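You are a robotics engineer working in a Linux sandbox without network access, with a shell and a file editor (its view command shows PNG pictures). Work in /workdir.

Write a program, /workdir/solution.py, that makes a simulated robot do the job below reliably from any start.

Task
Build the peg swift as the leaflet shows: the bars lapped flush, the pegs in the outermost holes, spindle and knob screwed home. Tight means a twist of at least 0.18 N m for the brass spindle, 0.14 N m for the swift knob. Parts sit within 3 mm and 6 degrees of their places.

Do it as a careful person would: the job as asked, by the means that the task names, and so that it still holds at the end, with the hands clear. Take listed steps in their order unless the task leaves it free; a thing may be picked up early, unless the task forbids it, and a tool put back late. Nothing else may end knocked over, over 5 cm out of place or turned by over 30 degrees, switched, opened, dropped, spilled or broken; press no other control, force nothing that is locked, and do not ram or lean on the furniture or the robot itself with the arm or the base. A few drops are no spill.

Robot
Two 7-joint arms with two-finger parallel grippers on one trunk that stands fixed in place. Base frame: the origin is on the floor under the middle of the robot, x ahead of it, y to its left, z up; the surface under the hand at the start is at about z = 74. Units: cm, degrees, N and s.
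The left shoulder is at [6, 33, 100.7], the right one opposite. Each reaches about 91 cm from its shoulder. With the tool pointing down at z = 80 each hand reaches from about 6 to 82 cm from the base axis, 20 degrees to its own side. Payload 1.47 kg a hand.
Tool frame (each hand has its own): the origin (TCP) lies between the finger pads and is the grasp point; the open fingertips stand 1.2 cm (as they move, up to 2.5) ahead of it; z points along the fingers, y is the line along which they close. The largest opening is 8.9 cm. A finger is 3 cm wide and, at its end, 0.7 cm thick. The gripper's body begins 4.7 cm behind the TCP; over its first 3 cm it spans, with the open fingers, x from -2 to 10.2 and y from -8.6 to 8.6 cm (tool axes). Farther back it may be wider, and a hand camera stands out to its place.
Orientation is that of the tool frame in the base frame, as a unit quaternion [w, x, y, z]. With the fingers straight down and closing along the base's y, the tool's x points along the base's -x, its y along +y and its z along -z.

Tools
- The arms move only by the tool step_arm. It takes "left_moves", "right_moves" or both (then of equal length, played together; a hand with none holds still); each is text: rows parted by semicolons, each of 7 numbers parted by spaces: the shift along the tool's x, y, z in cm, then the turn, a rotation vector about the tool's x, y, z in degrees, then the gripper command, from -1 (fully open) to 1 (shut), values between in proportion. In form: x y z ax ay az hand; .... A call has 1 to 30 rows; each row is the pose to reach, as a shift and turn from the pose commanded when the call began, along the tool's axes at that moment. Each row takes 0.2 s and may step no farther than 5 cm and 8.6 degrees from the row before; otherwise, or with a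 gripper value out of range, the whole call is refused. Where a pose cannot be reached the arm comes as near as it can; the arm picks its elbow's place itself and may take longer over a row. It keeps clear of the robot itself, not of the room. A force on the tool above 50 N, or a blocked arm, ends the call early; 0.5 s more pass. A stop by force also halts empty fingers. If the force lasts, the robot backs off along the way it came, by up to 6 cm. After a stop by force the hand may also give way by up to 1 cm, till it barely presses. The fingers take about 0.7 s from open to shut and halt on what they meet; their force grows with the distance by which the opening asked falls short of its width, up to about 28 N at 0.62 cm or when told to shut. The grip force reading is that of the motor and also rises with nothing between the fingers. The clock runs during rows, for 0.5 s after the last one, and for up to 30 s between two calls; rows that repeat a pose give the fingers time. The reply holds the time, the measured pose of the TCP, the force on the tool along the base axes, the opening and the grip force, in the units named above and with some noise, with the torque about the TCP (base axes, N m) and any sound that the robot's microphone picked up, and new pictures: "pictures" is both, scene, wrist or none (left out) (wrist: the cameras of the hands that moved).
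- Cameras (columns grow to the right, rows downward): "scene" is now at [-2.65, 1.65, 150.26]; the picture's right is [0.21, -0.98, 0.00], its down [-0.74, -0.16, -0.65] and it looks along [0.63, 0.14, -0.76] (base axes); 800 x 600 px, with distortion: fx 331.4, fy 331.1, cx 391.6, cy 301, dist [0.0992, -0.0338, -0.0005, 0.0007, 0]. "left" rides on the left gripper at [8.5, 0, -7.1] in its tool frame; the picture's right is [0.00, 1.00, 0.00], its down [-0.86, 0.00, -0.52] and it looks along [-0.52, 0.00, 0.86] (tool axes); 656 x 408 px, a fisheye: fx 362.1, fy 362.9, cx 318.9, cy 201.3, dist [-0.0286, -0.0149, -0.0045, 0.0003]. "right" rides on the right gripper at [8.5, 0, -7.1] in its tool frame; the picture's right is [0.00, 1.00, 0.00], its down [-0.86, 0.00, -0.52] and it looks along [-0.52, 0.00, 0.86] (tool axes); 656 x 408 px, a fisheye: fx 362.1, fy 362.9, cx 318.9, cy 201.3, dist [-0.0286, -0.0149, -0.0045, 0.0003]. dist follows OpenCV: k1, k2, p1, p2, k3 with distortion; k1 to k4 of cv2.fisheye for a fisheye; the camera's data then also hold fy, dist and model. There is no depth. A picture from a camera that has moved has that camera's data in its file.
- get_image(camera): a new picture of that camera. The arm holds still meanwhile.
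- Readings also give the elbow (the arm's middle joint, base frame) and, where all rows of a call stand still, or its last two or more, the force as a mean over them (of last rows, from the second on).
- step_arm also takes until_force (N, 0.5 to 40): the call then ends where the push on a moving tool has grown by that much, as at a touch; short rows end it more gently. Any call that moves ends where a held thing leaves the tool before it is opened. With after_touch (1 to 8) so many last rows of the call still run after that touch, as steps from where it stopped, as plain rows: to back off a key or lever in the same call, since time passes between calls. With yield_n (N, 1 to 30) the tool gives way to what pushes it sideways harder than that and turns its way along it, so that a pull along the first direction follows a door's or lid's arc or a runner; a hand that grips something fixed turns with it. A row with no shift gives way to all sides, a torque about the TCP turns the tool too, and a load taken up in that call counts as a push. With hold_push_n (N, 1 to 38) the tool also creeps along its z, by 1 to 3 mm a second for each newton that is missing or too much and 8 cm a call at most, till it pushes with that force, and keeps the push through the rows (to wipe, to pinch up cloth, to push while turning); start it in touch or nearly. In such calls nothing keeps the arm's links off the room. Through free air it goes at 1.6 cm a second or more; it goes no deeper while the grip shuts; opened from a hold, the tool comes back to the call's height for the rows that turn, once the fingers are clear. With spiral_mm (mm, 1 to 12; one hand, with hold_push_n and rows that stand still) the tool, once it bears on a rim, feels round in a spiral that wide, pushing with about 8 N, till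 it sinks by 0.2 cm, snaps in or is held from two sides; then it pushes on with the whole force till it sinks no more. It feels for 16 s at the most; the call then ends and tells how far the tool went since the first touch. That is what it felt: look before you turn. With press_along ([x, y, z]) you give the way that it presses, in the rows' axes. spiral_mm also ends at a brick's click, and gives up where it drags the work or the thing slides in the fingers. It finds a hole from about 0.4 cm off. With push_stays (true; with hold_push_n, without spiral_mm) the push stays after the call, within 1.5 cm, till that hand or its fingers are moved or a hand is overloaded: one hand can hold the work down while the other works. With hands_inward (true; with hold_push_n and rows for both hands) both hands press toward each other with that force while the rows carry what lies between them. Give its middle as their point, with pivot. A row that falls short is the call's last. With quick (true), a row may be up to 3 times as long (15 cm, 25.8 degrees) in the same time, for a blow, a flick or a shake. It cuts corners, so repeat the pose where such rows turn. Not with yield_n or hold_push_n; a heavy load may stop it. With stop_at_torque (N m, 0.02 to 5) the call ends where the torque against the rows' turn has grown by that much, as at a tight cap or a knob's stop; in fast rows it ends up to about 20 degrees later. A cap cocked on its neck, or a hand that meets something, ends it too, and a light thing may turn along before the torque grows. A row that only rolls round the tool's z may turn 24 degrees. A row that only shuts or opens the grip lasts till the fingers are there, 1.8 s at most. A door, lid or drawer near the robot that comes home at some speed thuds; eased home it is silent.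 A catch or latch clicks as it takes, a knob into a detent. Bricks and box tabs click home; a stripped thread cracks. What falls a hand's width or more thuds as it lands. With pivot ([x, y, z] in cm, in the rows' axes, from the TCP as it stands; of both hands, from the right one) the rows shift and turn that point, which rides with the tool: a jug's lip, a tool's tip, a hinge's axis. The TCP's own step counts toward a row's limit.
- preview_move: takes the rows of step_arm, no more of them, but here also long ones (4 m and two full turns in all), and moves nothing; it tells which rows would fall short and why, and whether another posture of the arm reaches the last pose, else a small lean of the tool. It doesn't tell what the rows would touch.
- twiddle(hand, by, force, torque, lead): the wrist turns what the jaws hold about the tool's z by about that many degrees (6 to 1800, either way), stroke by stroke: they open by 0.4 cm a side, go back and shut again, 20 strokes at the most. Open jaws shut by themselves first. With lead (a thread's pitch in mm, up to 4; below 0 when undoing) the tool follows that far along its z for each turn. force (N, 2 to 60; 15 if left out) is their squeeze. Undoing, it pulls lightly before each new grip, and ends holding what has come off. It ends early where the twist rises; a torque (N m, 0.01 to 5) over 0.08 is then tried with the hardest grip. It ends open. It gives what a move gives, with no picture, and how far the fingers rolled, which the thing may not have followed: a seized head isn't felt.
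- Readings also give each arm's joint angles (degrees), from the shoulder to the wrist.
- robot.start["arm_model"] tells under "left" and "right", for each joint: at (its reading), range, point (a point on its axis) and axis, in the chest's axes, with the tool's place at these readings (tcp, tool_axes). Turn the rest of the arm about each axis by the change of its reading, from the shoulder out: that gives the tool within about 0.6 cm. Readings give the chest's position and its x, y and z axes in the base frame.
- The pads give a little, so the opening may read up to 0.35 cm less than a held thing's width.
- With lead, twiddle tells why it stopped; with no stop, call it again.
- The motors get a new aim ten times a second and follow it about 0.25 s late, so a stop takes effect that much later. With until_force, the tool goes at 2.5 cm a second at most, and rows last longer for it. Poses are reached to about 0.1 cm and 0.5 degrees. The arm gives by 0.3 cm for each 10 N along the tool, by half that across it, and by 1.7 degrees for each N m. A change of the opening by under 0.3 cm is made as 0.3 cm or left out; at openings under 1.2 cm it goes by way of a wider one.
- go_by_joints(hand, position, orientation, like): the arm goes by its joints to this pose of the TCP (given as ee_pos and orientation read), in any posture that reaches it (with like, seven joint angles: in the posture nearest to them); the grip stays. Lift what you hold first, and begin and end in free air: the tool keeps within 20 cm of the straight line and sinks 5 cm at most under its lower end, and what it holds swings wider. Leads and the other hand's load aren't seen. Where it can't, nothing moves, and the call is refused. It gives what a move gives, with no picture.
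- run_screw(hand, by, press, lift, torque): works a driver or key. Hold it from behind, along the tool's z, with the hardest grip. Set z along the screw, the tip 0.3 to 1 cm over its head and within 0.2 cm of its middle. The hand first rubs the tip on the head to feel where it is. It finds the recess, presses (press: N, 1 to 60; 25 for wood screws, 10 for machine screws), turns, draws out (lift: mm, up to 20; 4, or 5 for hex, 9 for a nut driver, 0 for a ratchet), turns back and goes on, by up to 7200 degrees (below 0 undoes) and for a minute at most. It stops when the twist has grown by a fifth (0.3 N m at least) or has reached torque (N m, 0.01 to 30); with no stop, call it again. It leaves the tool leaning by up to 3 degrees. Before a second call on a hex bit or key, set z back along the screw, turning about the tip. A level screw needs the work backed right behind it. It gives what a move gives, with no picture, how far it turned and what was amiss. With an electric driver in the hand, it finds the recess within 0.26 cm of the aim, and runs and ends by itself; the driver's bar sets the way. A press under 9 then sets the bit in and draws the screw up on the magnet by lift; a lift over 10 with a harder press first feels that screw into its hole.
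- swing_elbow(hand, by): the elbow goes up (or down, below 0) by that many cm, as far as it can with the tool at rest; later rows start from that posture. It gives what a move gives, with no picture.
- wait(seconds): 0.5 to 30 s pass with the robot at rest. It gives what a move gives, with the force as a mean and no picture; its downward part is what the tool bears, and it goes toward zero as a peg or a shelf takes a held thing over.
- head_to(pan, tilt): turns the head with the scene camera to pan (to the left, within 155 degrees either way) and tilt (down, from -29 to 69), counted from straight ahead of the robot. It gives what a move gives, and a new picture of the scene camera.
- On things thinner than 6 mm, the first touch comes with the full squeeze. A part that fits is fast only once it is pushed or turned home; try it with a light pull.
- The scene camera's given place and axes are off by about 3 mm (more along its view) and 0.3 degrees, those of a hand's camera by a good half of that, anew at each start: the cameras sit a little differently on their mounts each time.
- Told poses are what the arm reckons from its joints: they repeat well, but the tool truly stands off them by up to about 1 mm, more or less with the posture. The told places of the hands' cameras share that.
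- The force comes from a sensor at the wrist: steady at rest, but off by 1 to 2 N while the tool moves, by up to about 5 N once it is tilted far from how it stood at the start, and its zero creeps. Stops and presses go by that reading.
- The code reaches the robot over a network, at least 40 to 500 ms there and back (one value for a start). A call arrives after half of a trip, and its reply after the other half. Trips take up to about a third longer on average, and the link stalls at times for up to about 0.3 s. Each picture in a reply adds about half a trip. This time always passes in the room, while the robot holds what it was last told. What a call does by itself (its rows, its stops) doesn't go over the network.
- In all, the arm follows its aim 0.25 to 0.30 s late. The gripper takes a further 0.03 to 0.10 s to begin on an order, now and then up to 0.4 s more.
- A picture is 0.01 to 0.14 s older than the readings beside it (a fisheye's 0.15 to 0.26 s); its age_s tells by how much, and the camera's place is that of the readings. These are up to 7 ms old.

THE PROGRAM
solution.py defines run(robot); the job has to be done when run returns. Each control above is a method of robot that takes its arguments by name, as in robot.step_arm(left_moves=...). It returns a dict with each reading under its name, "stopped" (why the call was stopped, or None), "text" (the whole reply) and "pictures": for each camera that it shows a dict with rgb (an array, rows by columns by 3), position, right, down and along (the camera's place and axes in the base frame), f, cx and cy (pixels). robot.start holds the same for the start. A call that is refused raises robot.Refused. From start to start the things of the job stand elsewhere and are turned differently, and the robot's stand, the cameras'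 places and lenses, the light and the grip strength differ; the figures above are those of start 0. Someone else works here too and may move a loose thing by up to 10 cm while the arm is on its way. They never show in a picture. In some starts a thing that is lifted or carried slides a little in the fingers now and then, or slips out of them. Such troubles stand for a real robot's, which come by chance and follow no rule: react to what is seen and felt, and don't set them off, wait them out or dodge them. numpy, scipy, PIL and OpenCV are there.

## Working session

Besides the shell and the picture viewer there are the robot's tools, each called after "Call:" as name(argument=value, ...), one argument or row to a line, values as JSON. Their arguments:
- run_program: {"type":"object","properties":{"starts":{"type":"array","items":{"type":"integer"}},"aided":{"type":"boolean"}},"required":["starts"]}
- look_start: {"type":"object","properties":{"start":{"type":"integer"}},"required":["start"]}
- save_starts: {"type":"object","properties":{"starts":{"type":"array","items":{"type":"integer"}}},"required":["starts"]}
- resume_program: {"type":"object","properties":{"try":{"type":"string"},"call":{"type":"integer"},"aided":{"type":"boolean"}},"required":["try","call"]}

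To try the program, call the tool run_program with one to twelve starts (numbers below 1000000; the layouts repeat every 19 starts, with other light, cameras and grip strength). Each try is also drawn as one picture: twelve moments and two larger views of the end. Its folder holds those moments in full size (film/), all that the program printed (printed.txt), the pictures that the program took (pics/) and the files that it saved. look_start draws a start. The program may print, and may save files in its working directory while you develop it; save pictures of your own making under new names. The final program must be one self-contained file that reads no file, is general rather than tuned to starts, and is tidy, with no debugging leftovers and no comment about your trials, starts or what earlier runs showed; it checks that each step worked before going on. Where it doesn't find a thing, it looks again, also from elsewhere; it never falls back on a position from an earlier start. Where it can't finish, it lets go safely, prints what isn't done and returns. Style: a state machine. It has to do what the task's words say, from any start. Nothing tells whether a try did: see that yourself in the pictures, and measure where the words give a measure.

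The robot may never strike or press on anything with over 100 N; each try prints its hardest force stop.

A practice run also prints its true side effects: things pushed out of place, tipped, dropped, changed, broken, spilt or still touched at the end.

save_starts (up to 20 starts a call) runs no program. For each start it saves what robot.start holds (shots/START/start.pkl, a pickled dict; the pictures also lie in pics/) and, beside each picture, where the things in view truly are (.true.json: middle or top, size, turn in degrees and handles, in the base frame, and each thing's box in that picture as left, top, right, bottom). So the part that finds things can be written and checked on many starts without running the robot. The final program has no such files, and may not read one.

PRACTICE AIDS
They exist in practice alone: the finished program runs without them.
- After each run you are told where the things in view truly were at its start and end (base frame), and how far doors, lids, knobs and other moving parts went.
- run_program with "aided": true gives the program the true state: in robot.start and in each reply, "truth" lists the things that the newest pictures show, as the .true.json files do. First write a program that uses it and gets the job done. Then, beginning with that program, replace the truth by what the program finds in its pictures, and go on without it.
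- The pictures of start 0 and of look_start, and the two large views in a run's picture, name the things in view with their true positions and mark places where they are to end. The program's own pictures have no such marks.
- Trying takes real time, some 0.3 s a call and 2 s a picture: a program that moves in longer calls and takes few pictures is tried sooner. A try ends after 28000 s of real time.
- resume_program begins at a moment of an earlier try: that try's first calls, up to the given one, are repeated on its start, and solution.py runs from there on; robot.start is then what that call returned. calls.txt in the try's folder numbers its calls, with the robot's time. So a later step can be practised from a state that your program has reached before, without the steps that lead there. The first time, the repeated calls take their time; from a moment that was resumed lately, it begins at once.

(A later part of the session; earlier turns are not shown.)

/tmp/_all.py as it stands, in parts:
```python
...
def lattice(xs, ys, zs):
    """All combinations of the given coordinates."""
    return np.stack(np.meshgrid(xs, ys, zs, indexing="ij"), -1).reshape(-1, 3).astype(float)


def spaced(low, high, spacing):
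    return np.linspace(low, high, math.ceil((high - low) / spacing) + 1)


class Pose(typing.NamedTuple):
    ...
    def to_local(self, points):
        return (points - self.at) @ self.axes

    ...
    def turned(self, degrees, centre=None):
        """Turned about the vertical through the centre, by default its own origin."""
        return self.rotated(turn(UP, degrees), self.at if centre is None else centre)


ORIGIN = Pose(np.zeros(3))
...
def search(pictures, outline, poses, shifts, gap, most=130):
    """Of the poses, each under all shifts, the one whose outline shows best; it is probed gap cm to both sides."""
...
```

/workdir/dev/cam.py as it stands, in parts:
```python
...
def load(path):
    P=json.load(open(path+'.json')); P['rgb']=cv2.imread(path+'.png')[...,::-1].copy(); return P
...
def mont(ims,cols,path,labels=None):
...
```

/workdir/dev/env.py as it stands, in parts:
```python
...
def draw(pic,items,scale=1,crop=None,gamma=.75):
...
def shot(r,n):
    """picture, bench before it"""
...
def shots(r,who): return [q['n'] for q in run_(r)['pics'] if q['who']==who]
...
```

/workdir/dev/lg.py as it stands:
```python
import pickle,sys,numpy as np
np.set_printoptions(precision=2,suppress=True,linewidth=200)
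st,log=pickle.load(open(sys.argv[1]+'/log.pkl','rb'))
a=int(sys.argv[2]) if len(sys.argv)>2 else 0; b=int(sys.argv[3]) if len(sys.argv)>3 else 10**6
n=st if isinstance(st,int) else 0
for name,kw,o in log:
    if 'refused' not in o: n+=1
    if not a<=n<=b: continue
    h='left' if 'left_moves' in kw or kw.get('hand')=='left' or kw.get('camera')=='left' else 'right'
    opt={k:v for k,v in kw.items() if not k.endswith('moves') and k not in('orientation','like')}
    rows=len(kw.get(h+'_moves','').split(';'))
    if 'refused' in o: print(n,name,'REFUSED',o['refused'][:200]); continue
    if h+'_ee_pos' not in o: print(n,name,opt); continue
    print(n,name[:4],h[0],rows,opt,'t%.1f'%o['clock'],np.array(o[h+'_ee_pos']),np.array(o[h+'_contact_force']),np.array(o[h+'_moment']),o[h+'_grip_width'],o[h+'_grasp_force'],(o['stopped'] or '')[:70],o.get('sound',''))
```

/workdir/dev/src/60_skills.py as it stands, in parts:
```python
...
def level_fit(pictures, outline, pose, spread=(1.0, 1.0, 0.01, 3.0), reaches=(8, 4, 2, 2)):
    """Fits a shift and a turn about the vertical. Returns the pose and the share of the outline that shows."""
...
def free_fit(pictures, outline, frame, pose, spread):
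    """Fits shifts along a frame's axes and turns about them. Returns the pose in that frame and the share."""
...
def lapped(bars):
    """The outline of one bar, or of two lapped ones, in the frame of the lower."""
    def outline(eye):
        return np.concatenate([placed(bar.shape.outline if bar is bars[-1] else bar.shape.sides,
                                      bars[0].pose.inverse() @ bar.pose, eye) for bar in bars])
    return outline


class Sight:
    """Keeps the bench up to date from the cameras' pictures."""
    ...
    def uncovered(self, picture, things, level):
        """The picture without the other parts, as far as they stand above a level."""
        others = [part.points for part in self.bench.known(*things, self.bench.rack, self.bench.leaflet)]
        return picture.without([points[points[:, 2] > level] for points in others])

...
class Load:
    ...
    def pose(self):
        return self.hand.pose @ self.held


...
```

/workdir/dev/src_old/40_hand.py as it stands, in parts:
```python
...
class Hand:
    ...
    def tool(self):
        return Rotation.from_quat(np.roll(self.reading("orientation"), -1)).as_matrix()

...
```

```bash
cd /workdir; sed -n '/== TIGHTEN_SPINDLE/,$p' runs/032_start10/printed.txt | awk '/roll 2 |roll 3 /{printf "%s ", $5; next} {print ""; print}' | grep -v '^$' | cut -c1-200 | head -90
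```

```text
== TIGHTEN_SPINDLE at call 245
   [246] survey t 592 cpu 76 missing []
   [253] fit bars share 0.93 -> [58.02  3.17 73.95] -180.0 
   [256] roll 135 M 0.03 j7 22 z 5.56
   [257] roll 135 M 0.03 j7 -101 z 5.50
   [258] roll 54 M 0.03 j7 -152 z 5.49
   [262] fit bars share 0.94 -> [58.03  3.14 73.96] -180.0 
   [265] roll 135 M 0.02 j7 7 z 5.59
   [266] roll 135 M 0.03 j7 -117 z 5.55
   [267] roll 38 M 0.03 j7 -152 z 5.54
   [271] fit bars share 0.93 -> [58.03  3.13 73.96] -180.0 
   [274] roll 135 M 0.02 j7 7 z 5.54
   [275] roll 135 M 0.03 j7 -116 z 5.48
   [276] roll 39 M 0.02 j7 -152 z 5.47
   [280] fit bars share 0.93 -> [58.03  3.07 73.96] -180.1 
   [284] roll 135 M 0.02 j7 7 z 5.54
   [285] roll 135 M 0.01 j7 -117 z 5.47
   [286] roll 38 M 0.02 j7 -152 z 5.45
   [290] fit bars share 0.94 -> [58.02  3.08 73.96] -180.0 
   [293] roll 135 M 0.05 j7 7 z 5.58
   [294] roll 135 M -0.13 j7 -40 z 5.55
0.20 0.25 0.22 0.22 0.22 0.15 0.17 0.09 0.14 0.09 0.05 0.02 
   [310] fit bars share 0.85 -> [58.3   2.97 73.95] -180.6 
   [313] roll 135 M -0.20 j7 135 z 5.60
0.06 0.08 0.05 0.05 0.03 0.17 0.32 0.20 0.23 0.22 0.18 0.17 0.15 0.12 
   [331] fit bars share 0.93 -> [58.43  3.01 73.94] -179.9 
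   [335] roll 135 M -0.19 j7 149 z 5.59
0.15 0.27 0.25 0.24 0.18 0.12 0.15 0.14 0.12 0.09 0.05 0.02 0.16 
   [352] fit bars share 0.90 -> [58.57  3.   73.92] -180.2 
   [355] roll 135 M -0.15 j7 147 z 5.60
0.19 0.26 0.23 0.18 0.23 0.18 0.14 0.14 0.12 0.07 -0.05 -0.02 0.21 
   [372] fit bars share 0.93 -> [58.66  2.98 73.92] -180.6 
   [375] roll 135 M -0.12 j7 145 z 5.52
0.22 0.27 0.20 0.21 0.19 0.17 0.17 0.15 0.11 0.08 0.04 -0.01 0.20 
   [392] fit bars share 0.93 -> [58.79  2.9  73.92] -181.8 
   [395] roll 135 M -0.20 j7 150 z 5.61
0.01 0.17 0.29 0.28 0.24 0.19 0.20 0.16 0.14 0.12 0.08 0.05 
   [411] fit bars share 0.92 -> [58.9   2.94 73.91] -178.9 
   [414] roll 135 M -0.12 j7 145 z 5.63
0.20 0.27 0.23 0.23 0.21 0.17 0.16 0.12 0.11 0.07 0.01 0.08 
   [430] fit bars share 0.95 -> [59.07  2.91 73.91] -179.8 
   [433] roll 135 M -0.14 j7 143 z 5.57
0.23 0.28 0.22 0.18 0.18 0.15 0.16 0.11 0.06 0.06 -0.02 0.01 0.20 0.26 
While screwing the spindle home: the spindle does not get tight.
== TIGHTEN_SPINDLE at call 453
   [454] survey t 1036 cpu 82 missing []
   [461] fit bars share 0.95 -> [59.19  2.88 73.93] -180.5 
   [464] roll 135 M -0.21 j7 145 z 5.59
0.19 0.26 0.24 0.20 0.17 0.11 0.16 0.09 0.06 0.04 -0.02 0.00 
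   [480] fit bars share 0.93 -> [59.34  2.84 73.92] -182.1 
   [483] roll 135 M -0.18 j7 151 z 5.64
-0.04 0.02 0.18 0.27 0.24 0.21 0.18 0.17 0.13 0.10 0.10 0.07 0.00 
   [500] fit bars share 0.95 -> [59.49  2.85 73.93] -180.5 
   [503] roll 135 M -0.21 j7 151 z 5.66
-0.06 0.08 0.25 0.26 0.19 0.18 0.17 0.10 0.12 0.06 0.03 0.01 -0.04 
   [520] fit bars share 0.95 -> [59.59  2.87 73.93] -177.7 
   [523] roll 135 M -0.22 j7 151 z 5.59
0.04 0.21 0.28 0.21 0.20 0.19 0.15 0.13 0.09 0.06 0.05 0.00 
   [539] fit bars share 0.95 -> [59.69  2.96 73.93] -174.4 
   [542] roll 135 M -0.16 j7 148 z 5.60
0.17 0.27 0.22 0.18 0.14 0.15 0.10 0.06 0.08 -0.02 0.01 0.02 0.18 
   [559] fit bars share 0.95 -> [59.81  2.93 73.93] -175.1 
   [562] roll 135 M -0.16 j7 146 z 5.63
0.17 0.26 0.20 0.20 0.17 0.17 0.11 0.08 0.07 0.01 -0.03 0.02 0.17 
   [579] fit bars share 0.96 -> [59.92  2.87 73.92] -175.7 
   [582] roll 135 M -0.21 j7 151 z 5.54
0.00 0.17 0.26 0.24 0.20 0.18 0.16 0.12 0.11 0.08 0.04 0.02 -0.03 
   [599] fit bars share 0.95 -> [60.09  2.91 73.93] -173.9 
   [603] roll 135 M -0.21 j7 151 z 5.65
0.06 0.18 0.23 0.18 0.13 0.19 0.18 0.14 0.09 0.08 0.06 -0.04 
   [619] fit bars share 0.95 -> [60.23  2.95 73.93] -172.1 
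   [622] roll 135 M -0.16 j7 147 z 5.66
0.12 0.27 0.25 0.19 0.16 0.17 0.14 0.08 0.08 0.08 -0.04 -0.02 
   [638] fit bars share 0.95 -> [60.42  2.94 73.93] -173.1 
   [641] roll 135 M -0.18 j7 151 z 5.60
0.07 0.17 0.24 0.21 0.22 0.19 0.17 0.16 0.08 0.10 0.06 0.01 
   [657] fit bars share 0.95 -> [60.5   2.96 73.94] -170.1 
   [660] roll 135 M -0.07 j7 147 z 5.61
0.15 0.26 0.22 0.14 0.15 0.15 0.12 0.04 0.05 -0.02 -0.01 0.05 
   [676] fit bars share 0.95 -> [60.59  2.99 73.94] -170.8 
   [679] roll 135 M -0.19 j7 150 z 5.62
0.05 0.23 0.19 0.22 0.17 0.14 0.13 0.13 0.03 0.03 0.04 0.01 
While screwing the spindle home: the spindle does not get tight.
== TIGHTEN_SPINDLE at call 697
   [698] survey t 1475 cpu 90 missing []
   [705] fit bars share 0.95 -> [60.71  3.04 73.95] -168.6 
   [709] roll 135 M -0.13 j7 144 z 5.60
0.14 0.13 0.12 0.15 0.09 0.08 0.03 -0.03 -0.05 0.18 0.25 0.25 0.21 
   [726] fit bars share 0.82 -> [60.82  3.05 73.97] -170.1 
   [729] roll 135 M -0.14 j7 149 z 5.58
```

```bash
cd /workdir; tail -30 runs/032_start10/printed.txt | cut -c1-200; python - <<'E'
import pickle,glob,numpy as np
for d in sorted(glob.glob('runs/0[23]*')):
    try: n0,L=pickle.load(open(d+'/log.pkl','rb'))
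    except Exception as e: continue
    g=[o[h+'_grasp_force'] for c,k,o in L for h in('left','right') if h+'_grasp_force' in o and o[h+'_grasp_force']>10]
    print(d, len(L), '%.1f'%np.median(g) if g else None)
E
```

```text
   [749] roll 2 M 0.27 j7 144 z 5.51
   [750] roll 2 M 0.24 j7 141 z 5.48
   [751] roll 2 M 0.19 j7 140 z 5.44
   [752] roll 2 M 0.17 j7 137 z 5.40
   [753] roll 2 M 0.17 j7 134 z 5.36
   [754] roll 2 M 0.10 j7 132 z 5.32
   [755] roll 2 M 0.09 j7 130 z 5.28
   [756] roll 2 M 0.05 j7 128 z 5.24
   [757] roll 2 M 0.06 j7 125 z 5.21
   [758] roll 2 M -0.08 j7 123 z 5.16
   [759] roll 2 M -0.01 j7 120 z 5.12
   [763] fit bars share 0.84 -> [61.36  3.09 74.01] -172.3 
   [766] roll 135 M -0.24 j7 150 z 5.61
   [767] roll 2 M 0.09 j7 148 z 5.60
   [768] roll 2 M 0.23 j7 146 z 5.55
   [769] roll 2 M 0.25 j7 144 z 5.53
   [770] roll 2 M 0.22 j7 141 z 5.48
   [771] roll 2 M 0.16 j7 139 z 5.44
   [772] roll 2 M 0.19 j7 136 z 5.41
   [773] roll 2 M 0.10 j7 134 z 5.37
   [774] roll 2 M 0.06 j7 132 z 5.35
   [775] roll 2 M 0.07 j7 130 z 5.31
   [776] roll 2 M 0.04 j7 127 z 5.26
   [777] roll 2 M 0.03 j7 125 z 5.22
   [778] roll 2 M -0.01 j7 123 z 5.20
While screwing the spindle home: the swift is not where it was.
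== TIGHTEN_SPINDLE at call 785
   [786] survey t 1641 cpu 94 missing []
While screwing the spindle home: the swift is not where it was.
Not done: screwing the spindle home; putting on the washer; putting on the lower arm; lapping the upper arm over it; starting the knob on its thread; screwing the knob home; setting the pegs in the ou
runs/023_start8 31 21.8
runs/024_start8 26 22.0
runs/025_start8 39 18.4
runs/026_start8 345 21.9
runs/027_start8 500 21.9
runs/028_start0 297 27.9
runs/028_start11 846 24.9
runs/028_start14 953 27.9
runs/028_start3 810 27.9
runs/028_start8 521 21.9
runs/029_start1 181 27.9
runs/029_start2 804 27.9
runs/029_start4 945 27.9
runs/029_start5 782 27.9
runs/029_start6 818 27.9
runs/029_start7 808 21.9
runs/032_start1 1490 27.9
runs/032_start10 796 20.9
runs/032_start12 958 24.9
runs/032_start13 323 27.7
runs/032_start15 528 26.8
runs/032_start9 933 27.8
```

View /workdir/runs/032_start10/film.png

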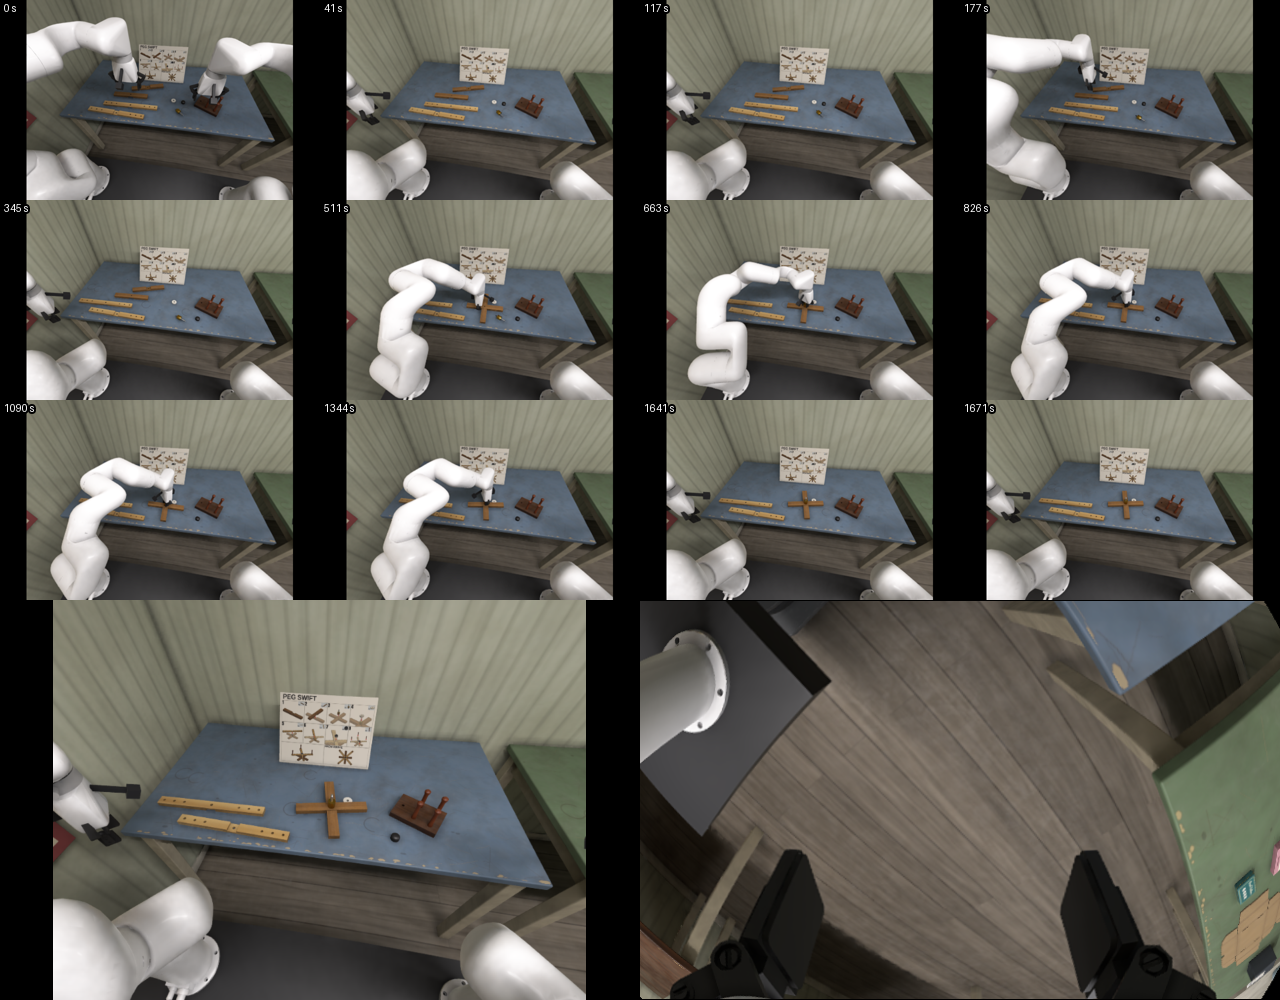

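```bash
cd /workdir; cat dev/env.py dev/ov.py; python - <<'E'
import pickle
d=pickle.load(open('runs/032_start10/dev.pkl','rb'))
print([(p['n'],p['name'],p['who']) for p in d['pics'][-8:]])
for p in d['pics'][-6:]:
    print(p['n'], [ (None if t[0] is None else t[0][0].round(1).tolist()) for t in p['state']['things'][:7]])
E
```

```text
import glob,pickle,json,types,sys,os,time
import numpy as np
np.set_printoptions(precision=2,suppress=True,linewidth=170)
_src=''.join(open(f).read() for f in sorted(glob.glob('/workdir/dev/src/*.py')))
open('/tmp/_all.py','w').write(_src)
exec(compile(_src,'/tmp/_all.py','exec'))
sys.path.insert(0,'/workdir/dev')
from cam import mont,save
MOUNT8={'left':np.array([0.182,-0.008,-0.072,-0.088,0.112,-0.005]),'right':np.array([0.206,-0.115,0.433,-0.266,-0.156,-0.173])}
def snapload(path,mount=None,fingers=True):
    P,h=pickle.load(open(path,'rb'))
    pic=Picture(P)
    if h is None: return pic
    if mount is None: mount=h.get('mount')
    if mount is not None: pic.remount(mount)
    pic.tool=Pose(h['tcp'],h['tool']); pic.opening=h['opening']
    if fingers: pic=pic.without([pic.tool.to_parent(corners(b)) for b in finger_boxes(h['opening'])])
    return pic
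def u8(pic,flip=False):
    i=np.clip(pic.rgb,0,255).astype(np.uint8); return i[::-1,::-1].copy() if flip else i
def draw(pic,items,scale=1,crop=None,gamma=.75):
    im=(255*(np.clip(pic.rgb,0,255)/255)**gamma).astype(np.uint8)
    im[pic.clear==0]=(im[pic.clear==0]*.6+(40,0,40)).astype(np.uint8)
    uv=np.concatenate([pic.project(placed(o,p,pic.camera.at)[:,0] if callable(o) else p.to_parent(o)) for o,p in items])
    x0=y0=0
    if crop:
        c=np.median(uv,0); x0=int(np.clip(c[0]-crop[0]/2,0,im.shape[1]-crop[0])); y0=int(np.clip(c[1]-crop[1]/2,0,im.shape[0]-crop[1])); im=im[y0:y0+crop[1],x0:x0+crop[0]]
    im=cv2.resize(im,None,fx=scale,fy=scale,interpolation=cv2.INTER_CUBIC)
    for p,ok in zip(uv,pic.shows(uv)):
        cv2.circle(im,tuple(np.round(((p-(x0,y0)+.5)*scale-.5)*16).astype(int).tolist()),12,(0,255,0) if ok else (255,0,0),-1,cv2.LINE_AA,4)
    return im
def scene(i): return snapload(f'/workdir/runs/{"006" if i<10 else "007"}_start{i}/s1.pkl')
def startof(i): return pickle.load(open(f'/workdir/shots/{i}/start.pkl','rb'))
def overlay(pic,b,scale=2):
    im=(255*(np.clip(pic.rgb,0,255)/255)**.75).astype(np.uint8); im=cv2.resize(im,None,fx=scale,fy=scale,interpolation=cv2.INTER_CUBIC); al=[]
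    for t in b.known():
        uv=(pic.project(t.points)+.5)*scale-.5; al.append(uv)
        cv2.polylines(im,[cv2.convexHull((uv*8).astype(np.int32))],True,(255,0,0) if 'lower' in t.name else (0,255,0),1,cv2.LINE_AA,3)
    al=np.concatenate(al); lo=np.maximum(al.min(0)-20,0).astype(int); hi=(al.max(0)+20).astype(int)
    return im[max(lo[1],hi[1]-200*scale):hi[1],lo[0]:hi[0]]
_RUNS={}
def run_(r):
    if r not in _RUNS: _RUNS[r]=pickle.load(open(glob.glob('/workdir/runs/'+r+'*/dev.pkl')[0],'rb'))
    return _RUNS[r]
def bench_of(s):
    b=Bench(s['table_z']); b.table_edges=s['edges']; b.planned_site=s['site'] and Pose(*s['site'])
    for t,(p,built) in zip(b.things,s['things']): t.pose,t.built=p and Pose(*p),built
    for t,(p,a) in zip(b.things,s.get('more',())): t.last_pose,t.astray=p and Pose(*p),a
    b.rack_yaw=s.get('rack_yaw')
    return b
def shot(r,n):
    """picture, bench before it"""
    p=[q for q in run_(r)['pics'] if q['n']==n][0]; d=dict(p['data']); d['rgb']=cv2.imdecode(np.frombuffer(d['rgb'],np.uint8),1)[...,::-1].copy()
    pic=Picture(d); s=p['state']; b=bench_of(s); pic.raw=d['rgb']
    if p['name']=='scene': pic.camera=pic.told.shifted(s['offset'])
    else:
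        if p['mount'] is not None: pic.remount(p['mount'])
        tool=Pose(*p['tool']); pic=pic.without([tool.to_parent(corners(x)) for x in finger_boxes(p['opening'])]); pic.tool=tool; pic.opening=p['opening']
        if s['load']: pic.thing=b.things[s['load'][0]]; pic.held=Pose(*s['load'][1])
    pic.who=p['who']; pic.tag=p['tag']; pic.number=n
    return pic,b
def shots(r,who): return [q['n'] for q in run_(r)['pics'] if q['who']==who]
def dimfit(items,model,d0,sd,reaches=(6,4,2,2,2)):
    """items: (pictures, pose, spread of x y z yaw); model(eye,d,d0) keeps its sample count for a given eye and d0"""
    d=np.array(d0,float); nd=len(d); v=np.r_[d,np.zeros(4*len(items))]; v0=v.copy(); sp=np.r_[sd,np.concatenate([i[2] for i in items])]
    po=lambda v,k:items[k][1].shifted(v[nd+4*k:nd+4*k+3]).turned(v[nd+4*k+3])
    for r in reaches:
        E=[]
        for k,(pics,_,_) in enumerate(items):
            for p in pics:
                eye=po(v,k).to_local(p.camera.at); S=model(eye,v[:nd],d0); W=placed(lambda e:S.copy(),po(v,k),p.camera.at)
                n,pts,px,nr=find_edges(p,W,r); idx=[int(np.argmin(np.abs(W[:,0]-q).sum(1))) for q in pts]; E.append((k,p,eye,idx,px,nr,n))
        def ms(v): return [((p.project(po(v,k).to_parent(model(eye,v[:nd],d0)[idx,0]))-px)*nr).sum(1) for k,p,eye,idx,px,nr,n in E]
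        def c(v):
            m=np.concatenate(ms(v)); s=.25*r; return np.r_[np.sign(m)*s*np.sqrt(np.log1p((m/s)**2)),.5*(v-v0)/sp]
        v=optimize.least_squares(c,v,x_scale=sp,max_nfev=20).x
    print('dims',np.round(v[:nd],3).tolist()); print('shares',np.array([(np.abs(m)<1).sum()/e[-1] for m,e in zip(ms(v),E)])); print(v[nd:].reshape(-1,4).T)
    return v[:nd],[po(v,k) for k in range(len(items))]
def fitpose(r,n,who):
    f=max([f for f in run_(r)['fits'] if f['n']==n and who in f['who']],key=lambda f:f['share']); return Pose(*f['pose'])
def gather(R,name,tags):
    """(kind, run, n, pic, pose) of a thing: lying, shut, held (first look), built"""
    out=[]
    for r in R:
        fresh=False
        for q in run_(r)['pics']:
            if q['name']=='scene' or q['who'] not in('take','check_load','built_in','screw_home'): continue
            p,b=shot(r,q['n']); n=q['n']
            if q['who']=='take' and not hasattr(p,'thing'):
                po=fitpose(r,n,'locate'); t=min(b.known(),key=lambda t:np.linalg.norm(t.pose.at-po.at))
                if name in t.name and max(f['share'] for f in run_(r)['fits'] if f['n']==n)>.4: out.append(('lying',r,n,p,po))
            elif hasattr(p,'thing'):
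                if name in p.thing.name and (q['who']=='take' or fresh): out.append(('shut' if q['who']=='take' else 'held',r,n,p,p.tool@p.held))
                fresh=q['who']=='take'
            elif q['tag'] in tags and any(f['n']==n and 'rise_of' in f['who'] for f in run_(r)['fits']): out.append((q['who'],r,n,p,fitpose(r,n,'rise_of')))
    return out
"""ov.py RUN [n n ...|who=substr] : overlays of the fits"""
import sys,pickle,glob,cv2,numpy as np
sys.path.insert(0,'/workdir/dev')
from cam import mont
def load(run): return pickle.load(open(glob.glob('/workdir/runs/'+run+'*/dev.pkl')[0],'rb'))
def img(p): return cv2.imdecode(np.frombuffer(p['data']['rgb'],np.uint8),1)[...,::-1]
def tile(D,p,sel=None,crop=(656,408),scale=1):
    im=(255*(img(p)/255)**.75).astype(np.uint8); fs={}
    for f in D['fits']:
        if f['n']==p['n'] and (not sel or sel in f['who']) and (f['who'] not in fs or f['share']>fs[f['who']]['share']): fs[f['who']]=f
    c=np.median(np.concatenate([f['uv'][f['ok']] for f in fs.values()]),0) if fs and any(f['ok'].any() for f in fs.values()) else np.array(im.shape[1::-1])/2
    x0=int(np.clip(c[0]-crop[0]/2,0,im.shape[1]-crop[0])); y0=int(np.clip(c[1]-crop[1]/2,0,im.shape[0]-crop[1]))
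    im=cv2.resize(im[y0:y0+crop[1],x0:x0+crop[0]],None,fx=scale,fy=scale,interpolation=cv2.INTER_CUBIC)
    for k,f in enumerate(fs.values()):
        for q,ok in zip(f['uv'],f['ok']): cv2.circle(im,tuple(np.round(((q-(x0,y0)+.5)*scale-.5)*16).astype(int).tolist()),10,[(0,255,0),(0,255,255),(255,0,255)][k%3] if ok else (255,0,0),-1,cv2.LINE_AA,4)
    return im,'%d %s '%(p['n'],p['who'])+' '.join('%.2f'%f['share'] for f in fs.values())
if __name__=='__main__':
    a=dict(x.split('=') for x in sys.argv[1:] if '=' in x); ims=[];lab=[];D=None
    for x in sys.argv[1:]:
        if '=' in x: continue
        if x.startswith('r'): D=load(x[1:]); continue
        for p in D['pics']:
            if str(p['n'])==x or p['who']==x:
                z=float(a.get('z',1)); crop=(int(656/z),int(408/z)) if p['name']!='scene' or z>1 else (800,600)
                if 'w' in a: crop=(int(int(a['w'])/z),)*2
                i,l=tile(D,p,a.get('fit'),crop,z); ims.append(i); lab.append(l)
    mont(ims,int(a.get('c',3)),'/tmp/a.png',lab)
[(698, 'scene', 'survey'), (705, 'left', 'screw_home'), (726, 'left', 'screw_home'), (744, 'left', 'screw_home'), (763, 'left', 'screw_home'), (782, 'left', 'screw_home'), (786, 'scene', 'survey'), (793, 'left', 'screw_home')]
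726 [[60.7, 3.0, 73.9], [60.7, 3.0, 74.0], [60.7, 3.0, 78.0], [66.2, -3.3, 74.0], [46.5, 38.0, 74.0], [55.8, 50.0, 74.0], [50.5, -20.7, 74.0]]
744 [[60.8, 3.1, 74.0], [60.8, 3.1, 74.0], [60.8, 3.1, 78.0], [66.2, -3.3, 74.0], [46.5, 38.0, 74.0], [55.8, 50.0, 74.0], [50.5, -20.7, 74.0]]
763 [[61.0, 3.0, 74.0], [61.0, 3.0, 74.0], [61.0, 3.0, 78.0], [66.2, -3.3, 74.0], [46.5, 38.0, 74.0], [55.8, 50.0, 74.0], [50.5, -20.7, 74.0]]
782 [[61.4, 3.1, 74.0], [61.4, 3.1, 74.0], [61.4, 3.1, 78.1], [66.2, -3.3, 74.0], [46.5, 38.0, 74.0], [55.8, 50.0, 74.0], [50.5, -20.7, 74.0]]
786 [[61.4, 3.1, 74.0], [61.4, 3.1, 74.0], [61.4, 3.1, 78.1], [66.2, -3.3, 74.0], [46.5, 38.0, 74.0], [55.8, 50.0, 74.0], [50.5, -20.7, 74.0]]
793 [[61.4, 3.1, 74.0], [61.4, 3.1, 74.0], [61.4, 3.1, 78.1], [66.7, -3.3, 74.0], [46.5, 38.0, 74.0], [55.8, 50.0, 74.0], [50.5, -20.7, 74.0]]
```

```bash
cd /workdir; python - <<'E'
exec(open('/workdir/dev/env.py').read())
ims=[]
for n in (705,763,782,793):
    p,b=shot('032_start10',n)
    s=Sight(None,b,[]); pp=s.uncovered(p,b.feet,b.lower_foot.pose.at[2]+2.45)
    r=level_fit([pp],lapped(b.feet),b.lower_foot.pose); print(n,r[1],r[0].at,r[0].yaw,p.tool.at,p.tool.yaw)
    ims.append(draw(pp,[(lapped(b.feet),b.lower_foot.pose)]))
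mont(ims,2,'/tmp/a.png')
E
```

```text
705 0.9377289377289377 [60.7   3.04 73.95] -168.5785223527711 [60.55  2.98 83.69] -63.85296157690263
763 0.8414634146341463 [61.35  3.09 74.01] -172.310065270789 [61.09  2.96 82.48] -54.615567559320496
782 0.3092369477911647 [61.97  3.29 74.02] -170.2639169603592 [61.42  3.02 82.57] -53.846834709911064
793 0.29304029304029305 [61.97  3.3  74.02] -170.273157074982 [61.38  3.16 83.6 ] -63.44032499438525
```

View /tmp/a.png

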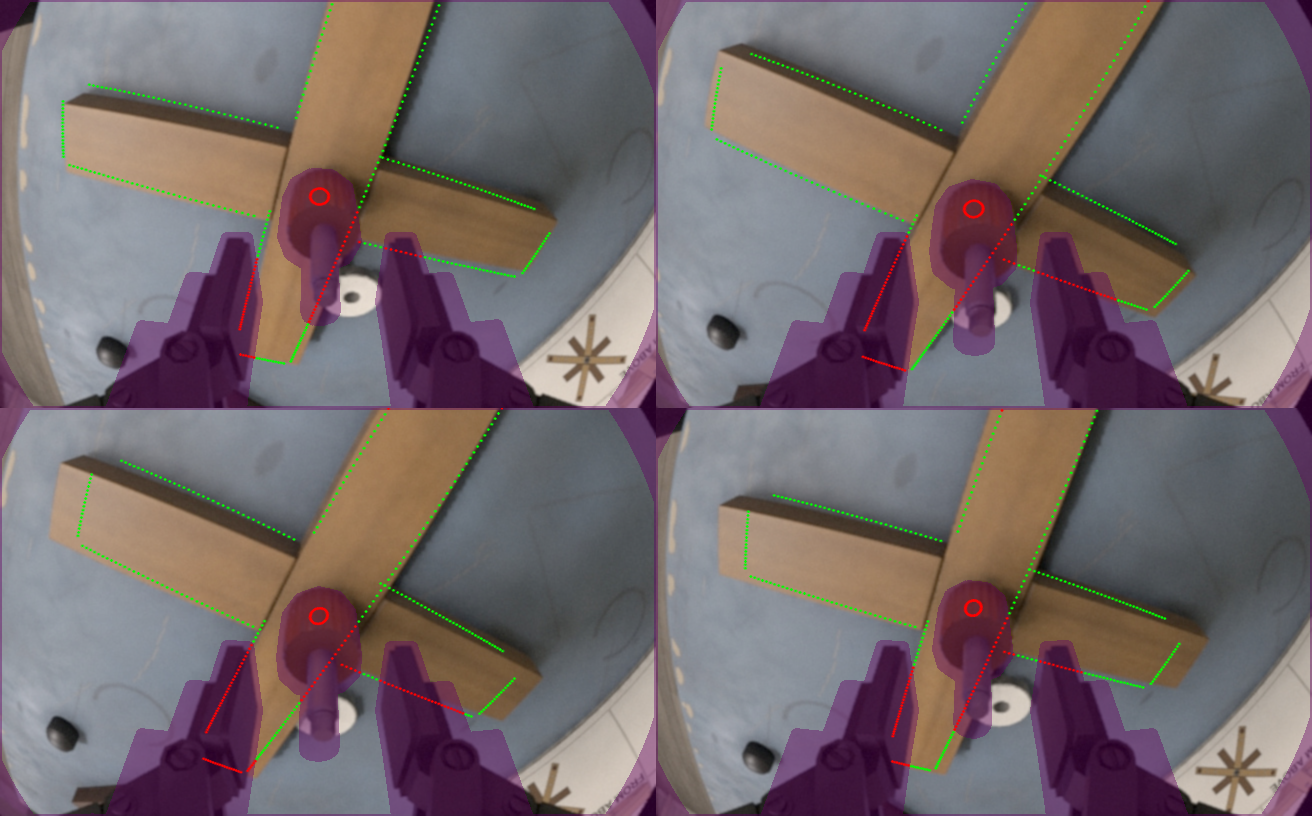

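```bash
cd /workdir; python - <<'E'
exec(open('/workdir/dev/env.py').read())
ims=[]
for n in (253,705,726,744,763,782,793):
    p,b=shot('032_start10',n)
    s=Sight(None,b,[]); pp=s.uncovered(p,b.feet,b.lower_foot.pose.at[2]+2.45)
    o=lapped(b.feet); st=spaced(-1.5,1.5,.3)
    s0=search([pp],o,[b.lower_foot.pose.turned(t) for t in range(-6,7)],lattice(st,st,spaced(0,2,.2)),.25)
    c,sh=free_fit([pp],o,s0,ORIGIN,(.5,.5,.5,3,3,3)); r=s0@c
    print(n,sh,r.at,r.yaw,r.axes[:,2],p.focal,p.centre,p.dist, p.tool.to_local(p.told.at))
    if n in(705,793): ims.append(cv2.resize(p.raw[120:400,200:480],None,fx=2.3,fy=2.3,interpolation=cv2.INTER_CUBIC))
for n in (698,786):
    p,b=shot('032_start10',n); ims.append(cv2.resize(p.raw[255:375,360:480],(644,644),interpolation=cv2.INTER_CUBIC))
mont(ims,2,'/tmp/a.png')
E
python dev/lg.py runs/032_start10 763 784 | cut -c1-220; tail -c 600 runs/032_start10/printed.txt; tail -3 runs/032_start10/calls.txt
```

```text
253 0.9024390243902439 [58.02  3.15 73.93] -180.05365132677343 [0. 0. 1.] [362.1 362.9] [318.9 201.3] [-0.03 -0.01 -0.    0.  ] [ 8.38 -0.08 -7.01]
705 0.9413919413919414 [60.69  3.06 73.98] -168.53419709850533 [-0. -0.  1.] [362.1 362.9] [318.9 201.3] [-0.03 -0.01 -0.    0.  ] [ 8.37 -0.09 -7.  ]
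726 0.934156378600823 [60.8   3.09 74.05] -170.07291889258735 [-0. -0.  1.] [362.1 362.9] [318.9 201.3] [-0.03 -0.01 -0.    0.  ] [ 8.4  -0.09 -6.99]
744 0.8122448979591836 [60.95  3.13 74.17] -170.44806443041332 [-0.01 -0.01  1.  ] [362.1 362.9] [318.9 201.3] [-0.03 -0.01 -0.    0.  ] [ 8.37 -0.09 -7.02]
763 0.6680672268907563 [61.04  3.4  74.79] -170.77836377596117 [-0.05 -0.07  1.  ] [362.1 362.9] [318.9 201.3] [-0.03 -0.01 -0.    0.  ] [ 8.35 -0.06 -6.98]
782 0.5121951219512195 [61.84  3.47 74.48] -170.29798937642602 [ 0.01 -0.02  1.  ] [362.1 362.9] [318.9 201.3] [-0.03 -0.01 -0.    0.  ] [ 8.38 -0.1  -7.01]
793 0.5687732342007435 [61.78  3.45 74.49] -170.2935932568019 [0.   0.01 1.  ] [362.1 362.9] [318.9 201.3] [-0.03 -0.01 -0.    0.  ] [ 8.4  -0.07 -7.  ]
763 step l 1 {'pictures': 'wrist'} t1595.5 [61.09  2.96 82.48] [-0.4 -0.9 -0.7] [ 0.12 -0.07 -0.02] 4.56 0.0  
764 step l 3 {} t1597.8 [61.39  3.09 79.6 ] [-0.5 -0.6 -0.7] [ 0.08 -0.08 -0.02] 4.56 0.0  
765 step l 1 {} t1599.7 [61.37  3.06 79.64] [-0.4 -0.6 -0.7] [ 0.03 -0.07 -0.06] 2.96 20.6  
766 step l 30 {'hold_push_n': 5, 'stop_at_torque': 0.1} t1601.2 [61.34  2.96 79.64] [-0.7 -1.7 -0.5] [ 0.07 -0.06 -0.24] 2.92 20.7 stopped in row 2 (left hand): the torque grew by the amount asked; the 
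767 step l 4 {'hold_push_n': 8} t1603.0 [61.37  2.94 79.63] [-5.7  0.4  9.6] [0.07 0.09 0.09] 2.88 20.9  
768 step l 4 {'hold_push_n': 8} t1604.9 [61.52  2.94 79.58] [-4.  -0.2  9. ] [0.09 0.01 0.23] 2.92 20.6  
769 step l 4 {'hold_push_n': 8} t1606.8 [61.53  2.92 79.56] [-3.7 -0.3  8.5] [0.11 0.07 0.25] 2.92 20.2  
770 step l 4 {'hold_push_n': 8} t1608.7 [61.52  2.94 79.51] [-3.4 -0.6  8.9] [0.04 0.03 0.22] 2.96 20.4  
771 step l 4 {'hold_push_n': 8} t1610.5 [61.52  2.93 79.47] [-4.  -0.4  8.6] [0.09 0.08 0.16] 2.96 20.7  
772 step l 4 {'hold_push_n': 8} t1612.4 [61.53  2.91 79.44] [-3.  -1.6  8.1] [0.1  0.04 0.19] 3.0 20.5  
773 step l 4 {'hold_push_n': 8} t1614.2 [61.53  2.91 79.4 ] [-3.1 -0.8  8. ] [0.13 0.06 0.1 ] 3.0 20.9  
774 step l 4 {'hold_push_n': 8} t1616.1 [61.52  2.9  79.38] [-2.2 -2.2  7.7] [0.11 0.04 0.06] 3.0 20.7  
775 step l 4 {'hold_push_n': 8} t1617.9 [61.51  2.9  79.34] [-2.3 -1.7  7.6] [0.04 0.07 0.07] 3.0 20.9  
776 step l 4 {'hold_push_n': 8} t1619.8 [61.51  2.91 79.29] [-2.3 -2.3  7.7] [0.11 0.06 0.04] 2.96 20.8  
777 step l 4 {'hold_push_n': 8} t1621.6 [61.51  2.91 79.25] [-2.4 -1.9  8.1] [0.06 0.06 0.03] 2.96 21.0  
778 step l 4 {'hold_push_n': 8} t1623.4 [61.49  2.92 79.23] [-2.2 -1.6  7.6] [ 0.09  0.09 -0.01] 2.92 20.6  
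779 step l 1 {} t1625.3 [61.49  2.93 79.22] [-0.2 -1.1 -0.8] [ 0.15 -0.04 -0.02] 4.6 0.1  
780 step l 2 {} t1626.8 [61.33  3.04 82.54] [-0.5 -1.  -1. ] [ 0.13 -0.07 -0.02] 4.6 0.1  
781 step l 2 {} t1628.2 [61.34  3.01 82.48] [-0.7 -0.7 -1.2] [ 0.08 -0.11 -0.02] 4.6 0.1  
782 step l 1 {'pictures': 'wrist'} t1629.4 [61.42  3.02 82.57] [-0.7 -1.1 -1.3] [ 0.14 -0.11 -0.02] 4.6 0.1  
783 step l 1 {} t1631.0 [61.37  3.08 85.03] [-0.4 -0.8 -0.7] [ 0.11 -0.06 -0.03] 4.6 0.2  
784 step l 5 {} t1633.3 [61.42  3.03 99.05] [-0.6 -0.8 -0.8] [ 0.1  -0.09 -0.02] 4.6 0.1  
 roll 2 M 0.07 j7 130 z 5.31
   [776] roll 2 M 0.04 j7 127 z 5.26
   [777] roll 2 M 0.03 j7 125 z 5.22
   [778] roll 2 M -0.01 j7 123 z 5.20
While screwing the spindle home: the swift is not where it was.
== TIGHTEN_SPINDLE at call 785
   [786] survey t 1641 cpu 94 missing []
While screwing the spindle home: the swift is not where it was.
Not done: screwing the spindle home; putting on the washer; putting on the lower arm; lapping the upper arm over it; starting the knob on its thread; screwing the knob home; setting the pegs in the outermost holes; turning the arms as the leaflet shows them.
795 1663.2 s step_arm
796 1669.2 s go_by_joints
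797 1670.6 s head_to
```

View /tmp/a.png

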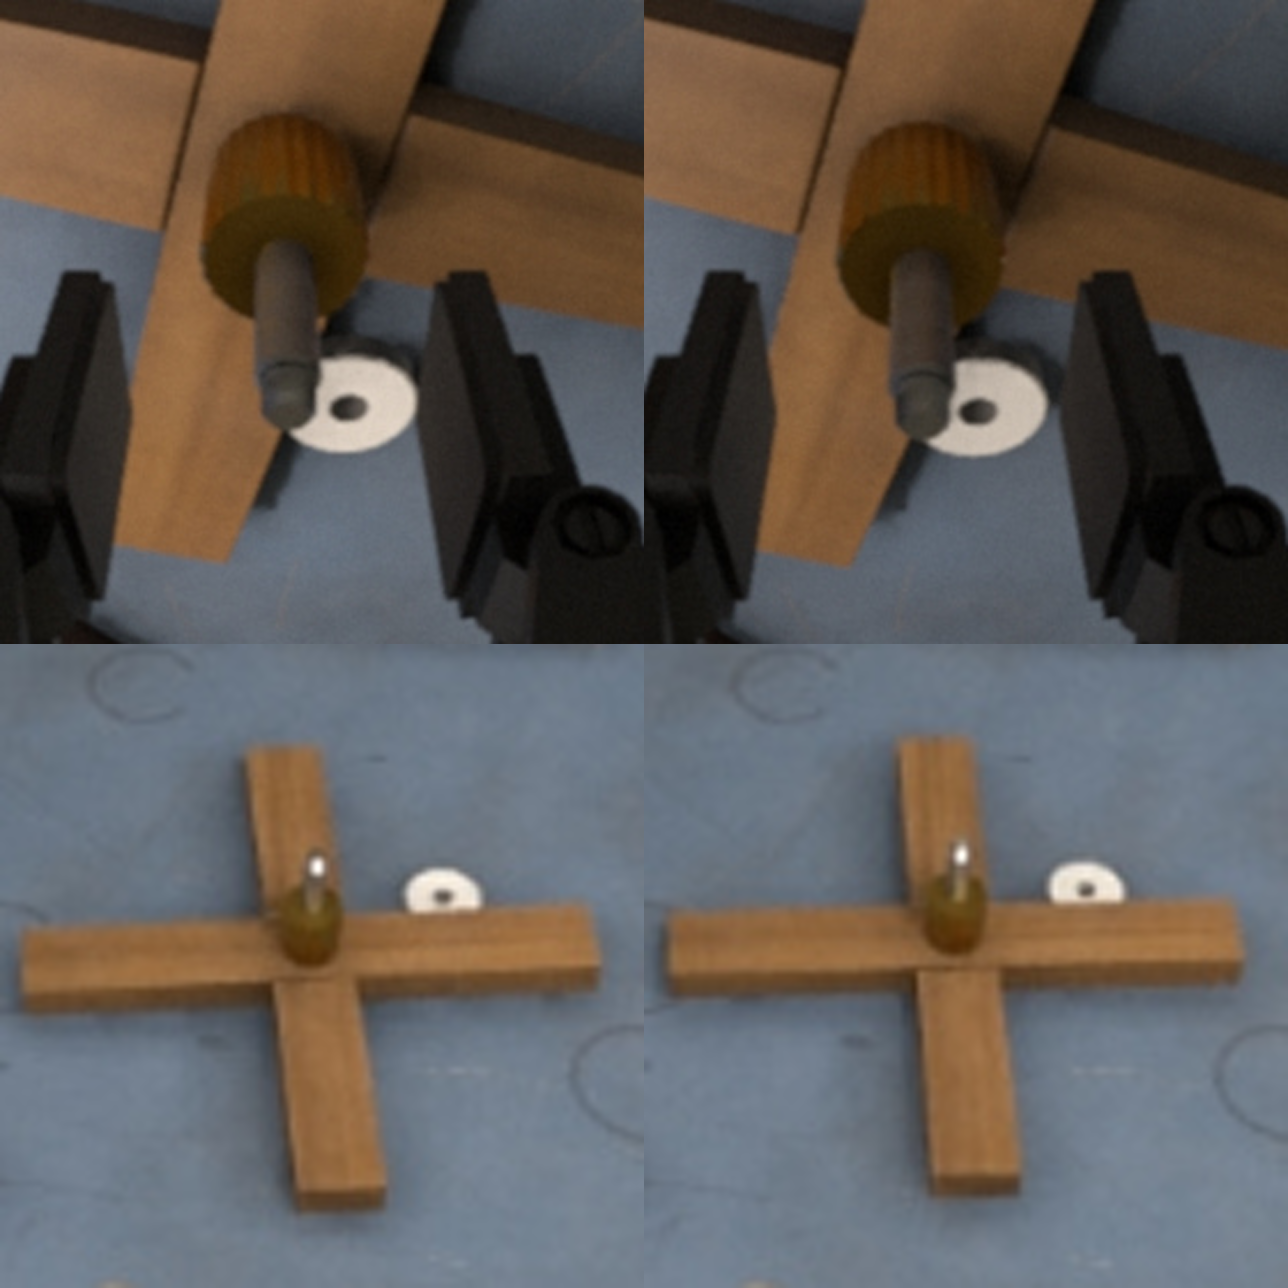

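```bash
cd /workdir; python - <<'E'
exec(open('/workdir/dev/env.py').read())
for n in shots('032_start10','screw_home')[-14:]:
    p,b=shot('032_start10',n); print(n,'%.2e'%(np.linalg.det(b.lower_foot.pose.axes)-1),end='; ')
E
echo; for s in 9 12 1 13 15; do echo "--- $s"; grep -E "DROPPED|STRAY|While|Not done" runs/032_start$s/printed.txt | cut -c1-170 | head -24; tail -1 runs/032_start$s/calls.txt; done
```

```text
539 -1.20e-07; 559 -3.60e-07; 579 -1.08e-06; 599 -3.24e-06; 619 -9.73e-06; 638 -2.92e-05; 657 -8.76e-05; 676 -2.63e-04; 705 -7.88e-04; 726 -2.36e-03; 744 -7.07e-03; 763 -2.11e-02; 782 -6.19e-02; 793 -6.19e-02; 
--- 9
   [140] DROPPED upper foot at [51.18 15.21 80.11] row 13 of 15
While lapping the upper foot over it: the upper foot has slipped out.
   [152] fit STRAY share 0.99 -> [52.08 17.   75.71] -270.0 up [-0.13 -0.    0.99]
   [197] DROPPED spindle at [62.27 19.32 81.44] row 9 of 15
While standing the spindle in the feet: the spindle has slipped out.
   [209] fit STRAY share 0.69 -> [61.14 21.17 75.57] -254.0 up [-1.   -0.03 -0.02]
   [438] DROPPED knob at [50.82 14.29 85.24] row 16 of 16
While starting the knob on its thread: the knob has slipped out.
   [450] fit STRAY share 0.90 -> [50.89 14.5  82.09] 1.7 up [-0.02  0.    1.  ]
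   [804] DROPPED fourth peg at [ 65.25 -22.62  85.96] row 5 of 13
While setting the pegs in the outermost holes: the fourth peg has slipped out.
   [820] fit STRAY share 0.18 -> [ 70.27 -21.39  83.21] 2.5 up [ 0.04 -0.06  1.  ]
   [830] fit STRAY share 0.78 -> [ 65.05 -22.67  76.24] -2.1 up [-0.01 -0.    1.  ]
934 1947.3 s head_to
--- 12
   [55] DROPPED spindle at [ 55.96 -19.95  79.47] row 8 of 8
While laying down the lower foot: the spindle has slipped out.
   [67] fit STRAY share 0.75 -> [ 64.1  -21.47  76.01] -11.0 up [-0.91  0.02  0.4 ]
   [102] fit STRAY share 0.79 -> [ 48.03 -26.13  75.44] -11.0 up [-1.   -0.06  0.  ]
   [149] DROPPED lower foot at [66.18  0.8  80.01] row 6 of 14
While laying down the lower foot: the lower foot has slipped out.
   [161] fit STRAY share 0.98 -> [68.59  0.89 73.94] 78.7 up [-0.    0.01  1.  ]
   [211] DROPPED upper foot at [67.04 22.77 80.03] row 8 of 22
While lapping the upper foot over it: the upper foot has slipped out.
   [223] fit STRAY share 0.82 -> [68.12 25.1  73.95] -243.3 up [-0.    0.04  1.  ]
   [478] DROPPED upper arm at [53.14 38.97 81.33] row 4 of 24
While lapping the upper arm over it: the upper arm has slipped out.
   [490] fit STRAY share 0.95 -> [53.14 38.91 73.95] -269.3 up [-0.    0.02  1.  ]
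959 2046.2 s head_to
--- 1
   [133] DROPPED lower foot at [75.27 16.92 79.94] row 5 of 8
While laying down the lower foot: the lower foot has slipped out.
   [145] fit STRAY share 0.97 -> [75.8  14.99 73.98] 85.3 up [-0.    0.02  1.  ]
   [419] DROPPED knob at [54.2  31.96 82.32] row 4 of 15
While starting the knob on its thread: the knob has slipped out.
   [431] fit STRAY share 0.91 -> [53.64 33.08 74.05] 0.8 up [-0.03  0.02  1.  ]
   [642] DROPPED second peg at [ 59.12 -16.25  86.08] row 8 of 12
While setting the pegs in the outermost holes: the second peg has slipped out.
   [658] fit STRAY share 0.96 -> [ 59.37 -16.59  77.86] -184.1 up [-0.94  0.01 -0.34]
   [688] fit STRAY share 0.90 -> [ 59.4  -16.59  77.81] -184.1 up [-0.94  0.01 -0.34]
   [720] fit STRAY share 0.90 -> [ 54.12 -30.95  74.9 ] -228.6 up [-1.    0.    0.01]
   [759] DROPPED third peg at [ 55.57 -19.59  85.91] row 8 of 11
While setting the pegs in the outermost holes: the third peg has slipped out.
   [775] fit STRAY share 0.89 -> [ 54.12 -30.94  74.98] -228.5 up [-1.    0.01  0.  ]
   [785] fit STRAY share 0.90 -> [ 51.31 -15.76  74.9 ] 61.8 up [-1.    0.04  0.01]
   [818] fit STRAY share 0.87 -> [ 51.26 -15.83  74.92] 61.5 up [-1.    0.    0.03]
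   [828] fit STRAY share 0.89 -> [ 54.12 -30.96  74.94] -228.5 up [-1.    0.    0.01]
   [863] fit STRAY share 0.83 -> [ 51.26 -15.81  74.91] 61.5 up [-1.    0.    0.03]
   [873] fit STRAY share 0.90 -> [ 54.14 -30.94  74.94] -228.6 up [-1.    0.    0.01]
   [908] fit STRAY share 0.90 -> [ 54.14 -30.95  74.96] -228.5 up [-1.    0.    0.01]
   [918] fit STRAY share 0.20 -> [ 45.57 -31.79  82.7 ] -267.9 up [-1. -0.  0.]
   [1011] fit STRAY share 0.91 -> [ 55.33 -39.53  74.9 ] -243.3 up [-1.    0.04  0.01]
   [1021] fit STRAY share 0.20 -> [ 45.7  -29.77  82.79] -89.5 up [-0.99  0.14  0.06]
   [1146] fit STRAY share 0.19 -> [ 45.42 -32.11  82.43] -269.2 up [-1.   -0.01  0.05]
1491 2941.2 s head_to
--- 13
While standing the spindle in the feet: the spindle has slipped out.
   [203] fit STRAY share 0.75 -> [ 50.4  -22.6   75.49] -143.5 up [-1.    0.    0.01]
   [306] DROPPED washer at [54.44 -4.05 85.1 ] row 10 of 10
While putting on the washer: the washer has slipped out.
   [318] fit STRAY share 0.99 -> [54.91 -6.15 73.94] 0.0 up [-0.03 -0.    1.  ]
While putting on the washer: there is no way to take the washer.
While putting on the washer: there is no way to take the washer.
While putting on the washer: there is no way to take the washer.
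Not done: putting on the washer; putting on the lower arm; lapping the upper arm over it; starting the knob on its thread; screwing the knob home; setting the pegs in the
324 802.6 s head_to
--- 15
   [55] DROPPED upper arm at [56.15 34.9  80.01] row 6 of 14
While laying down the lower foot: the upper arm has slipped out.
   [67] fit STRAY share 1.00 -> [55.74 33.08 73.94] 88.2 up [-0.    0.07  1.  ]
While lapping the upper foot over it: the upper foot has slipped out.
   [188] fit STRAY share 0.91 -> [61.79 22.9  74.95] -181.1 up [0.07 0.01 1.  ]
   [205] DROPPED upper foot at [56.21 11.96 81.08] row 12 of 18
While lapping the upper foot over it: the upper foot has slipped out.
   [217] fit STRAY share 0.78 -> [57.26 13.25 75.99] -233.4 up [-0.02 -0.    1.  ]
   [352] DROPPED washer at [52.9   2.97 85.11] row 17 of 17
While putting on the washer: the washer has slipped out.
   [364] fit STRAY share 0.99 -> [47.77 -2.27 74.02] -0.1 up [-0.04 -0.02  1.  ]
   [491] DROPPED knob at [52.98  2.84 85.17] row 17 of 17
While starting the knob on its thread: the knob has slipped out.
   [503] fit STRAY share 0.79 -> [50.39  1.29 74.68] -0.1 up [-0.02  0.04  1.  ]
While starting the knob on its thread: there is no way to take the knob.
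   [514] fit STRAY share 0.77 -> [50.39  1.28 74.63] -0.0 up [-0.02  0.03  1.  ]
While starting the knob on its thread: there is no way to take the knob.
   [525] fit STRAY share 0.85 -> [50.37  1.27 74.7 ] -0.2 up [-0.05  0.01  1.  ]
While starting the knob on its thread: there is no way to take the knob.
Not done: starting the knob on its thread; screwing the knob home; setting the pegs in the outermost holes; turning the arms as the leaflet shows them.
529 1144.9 s head_to
```

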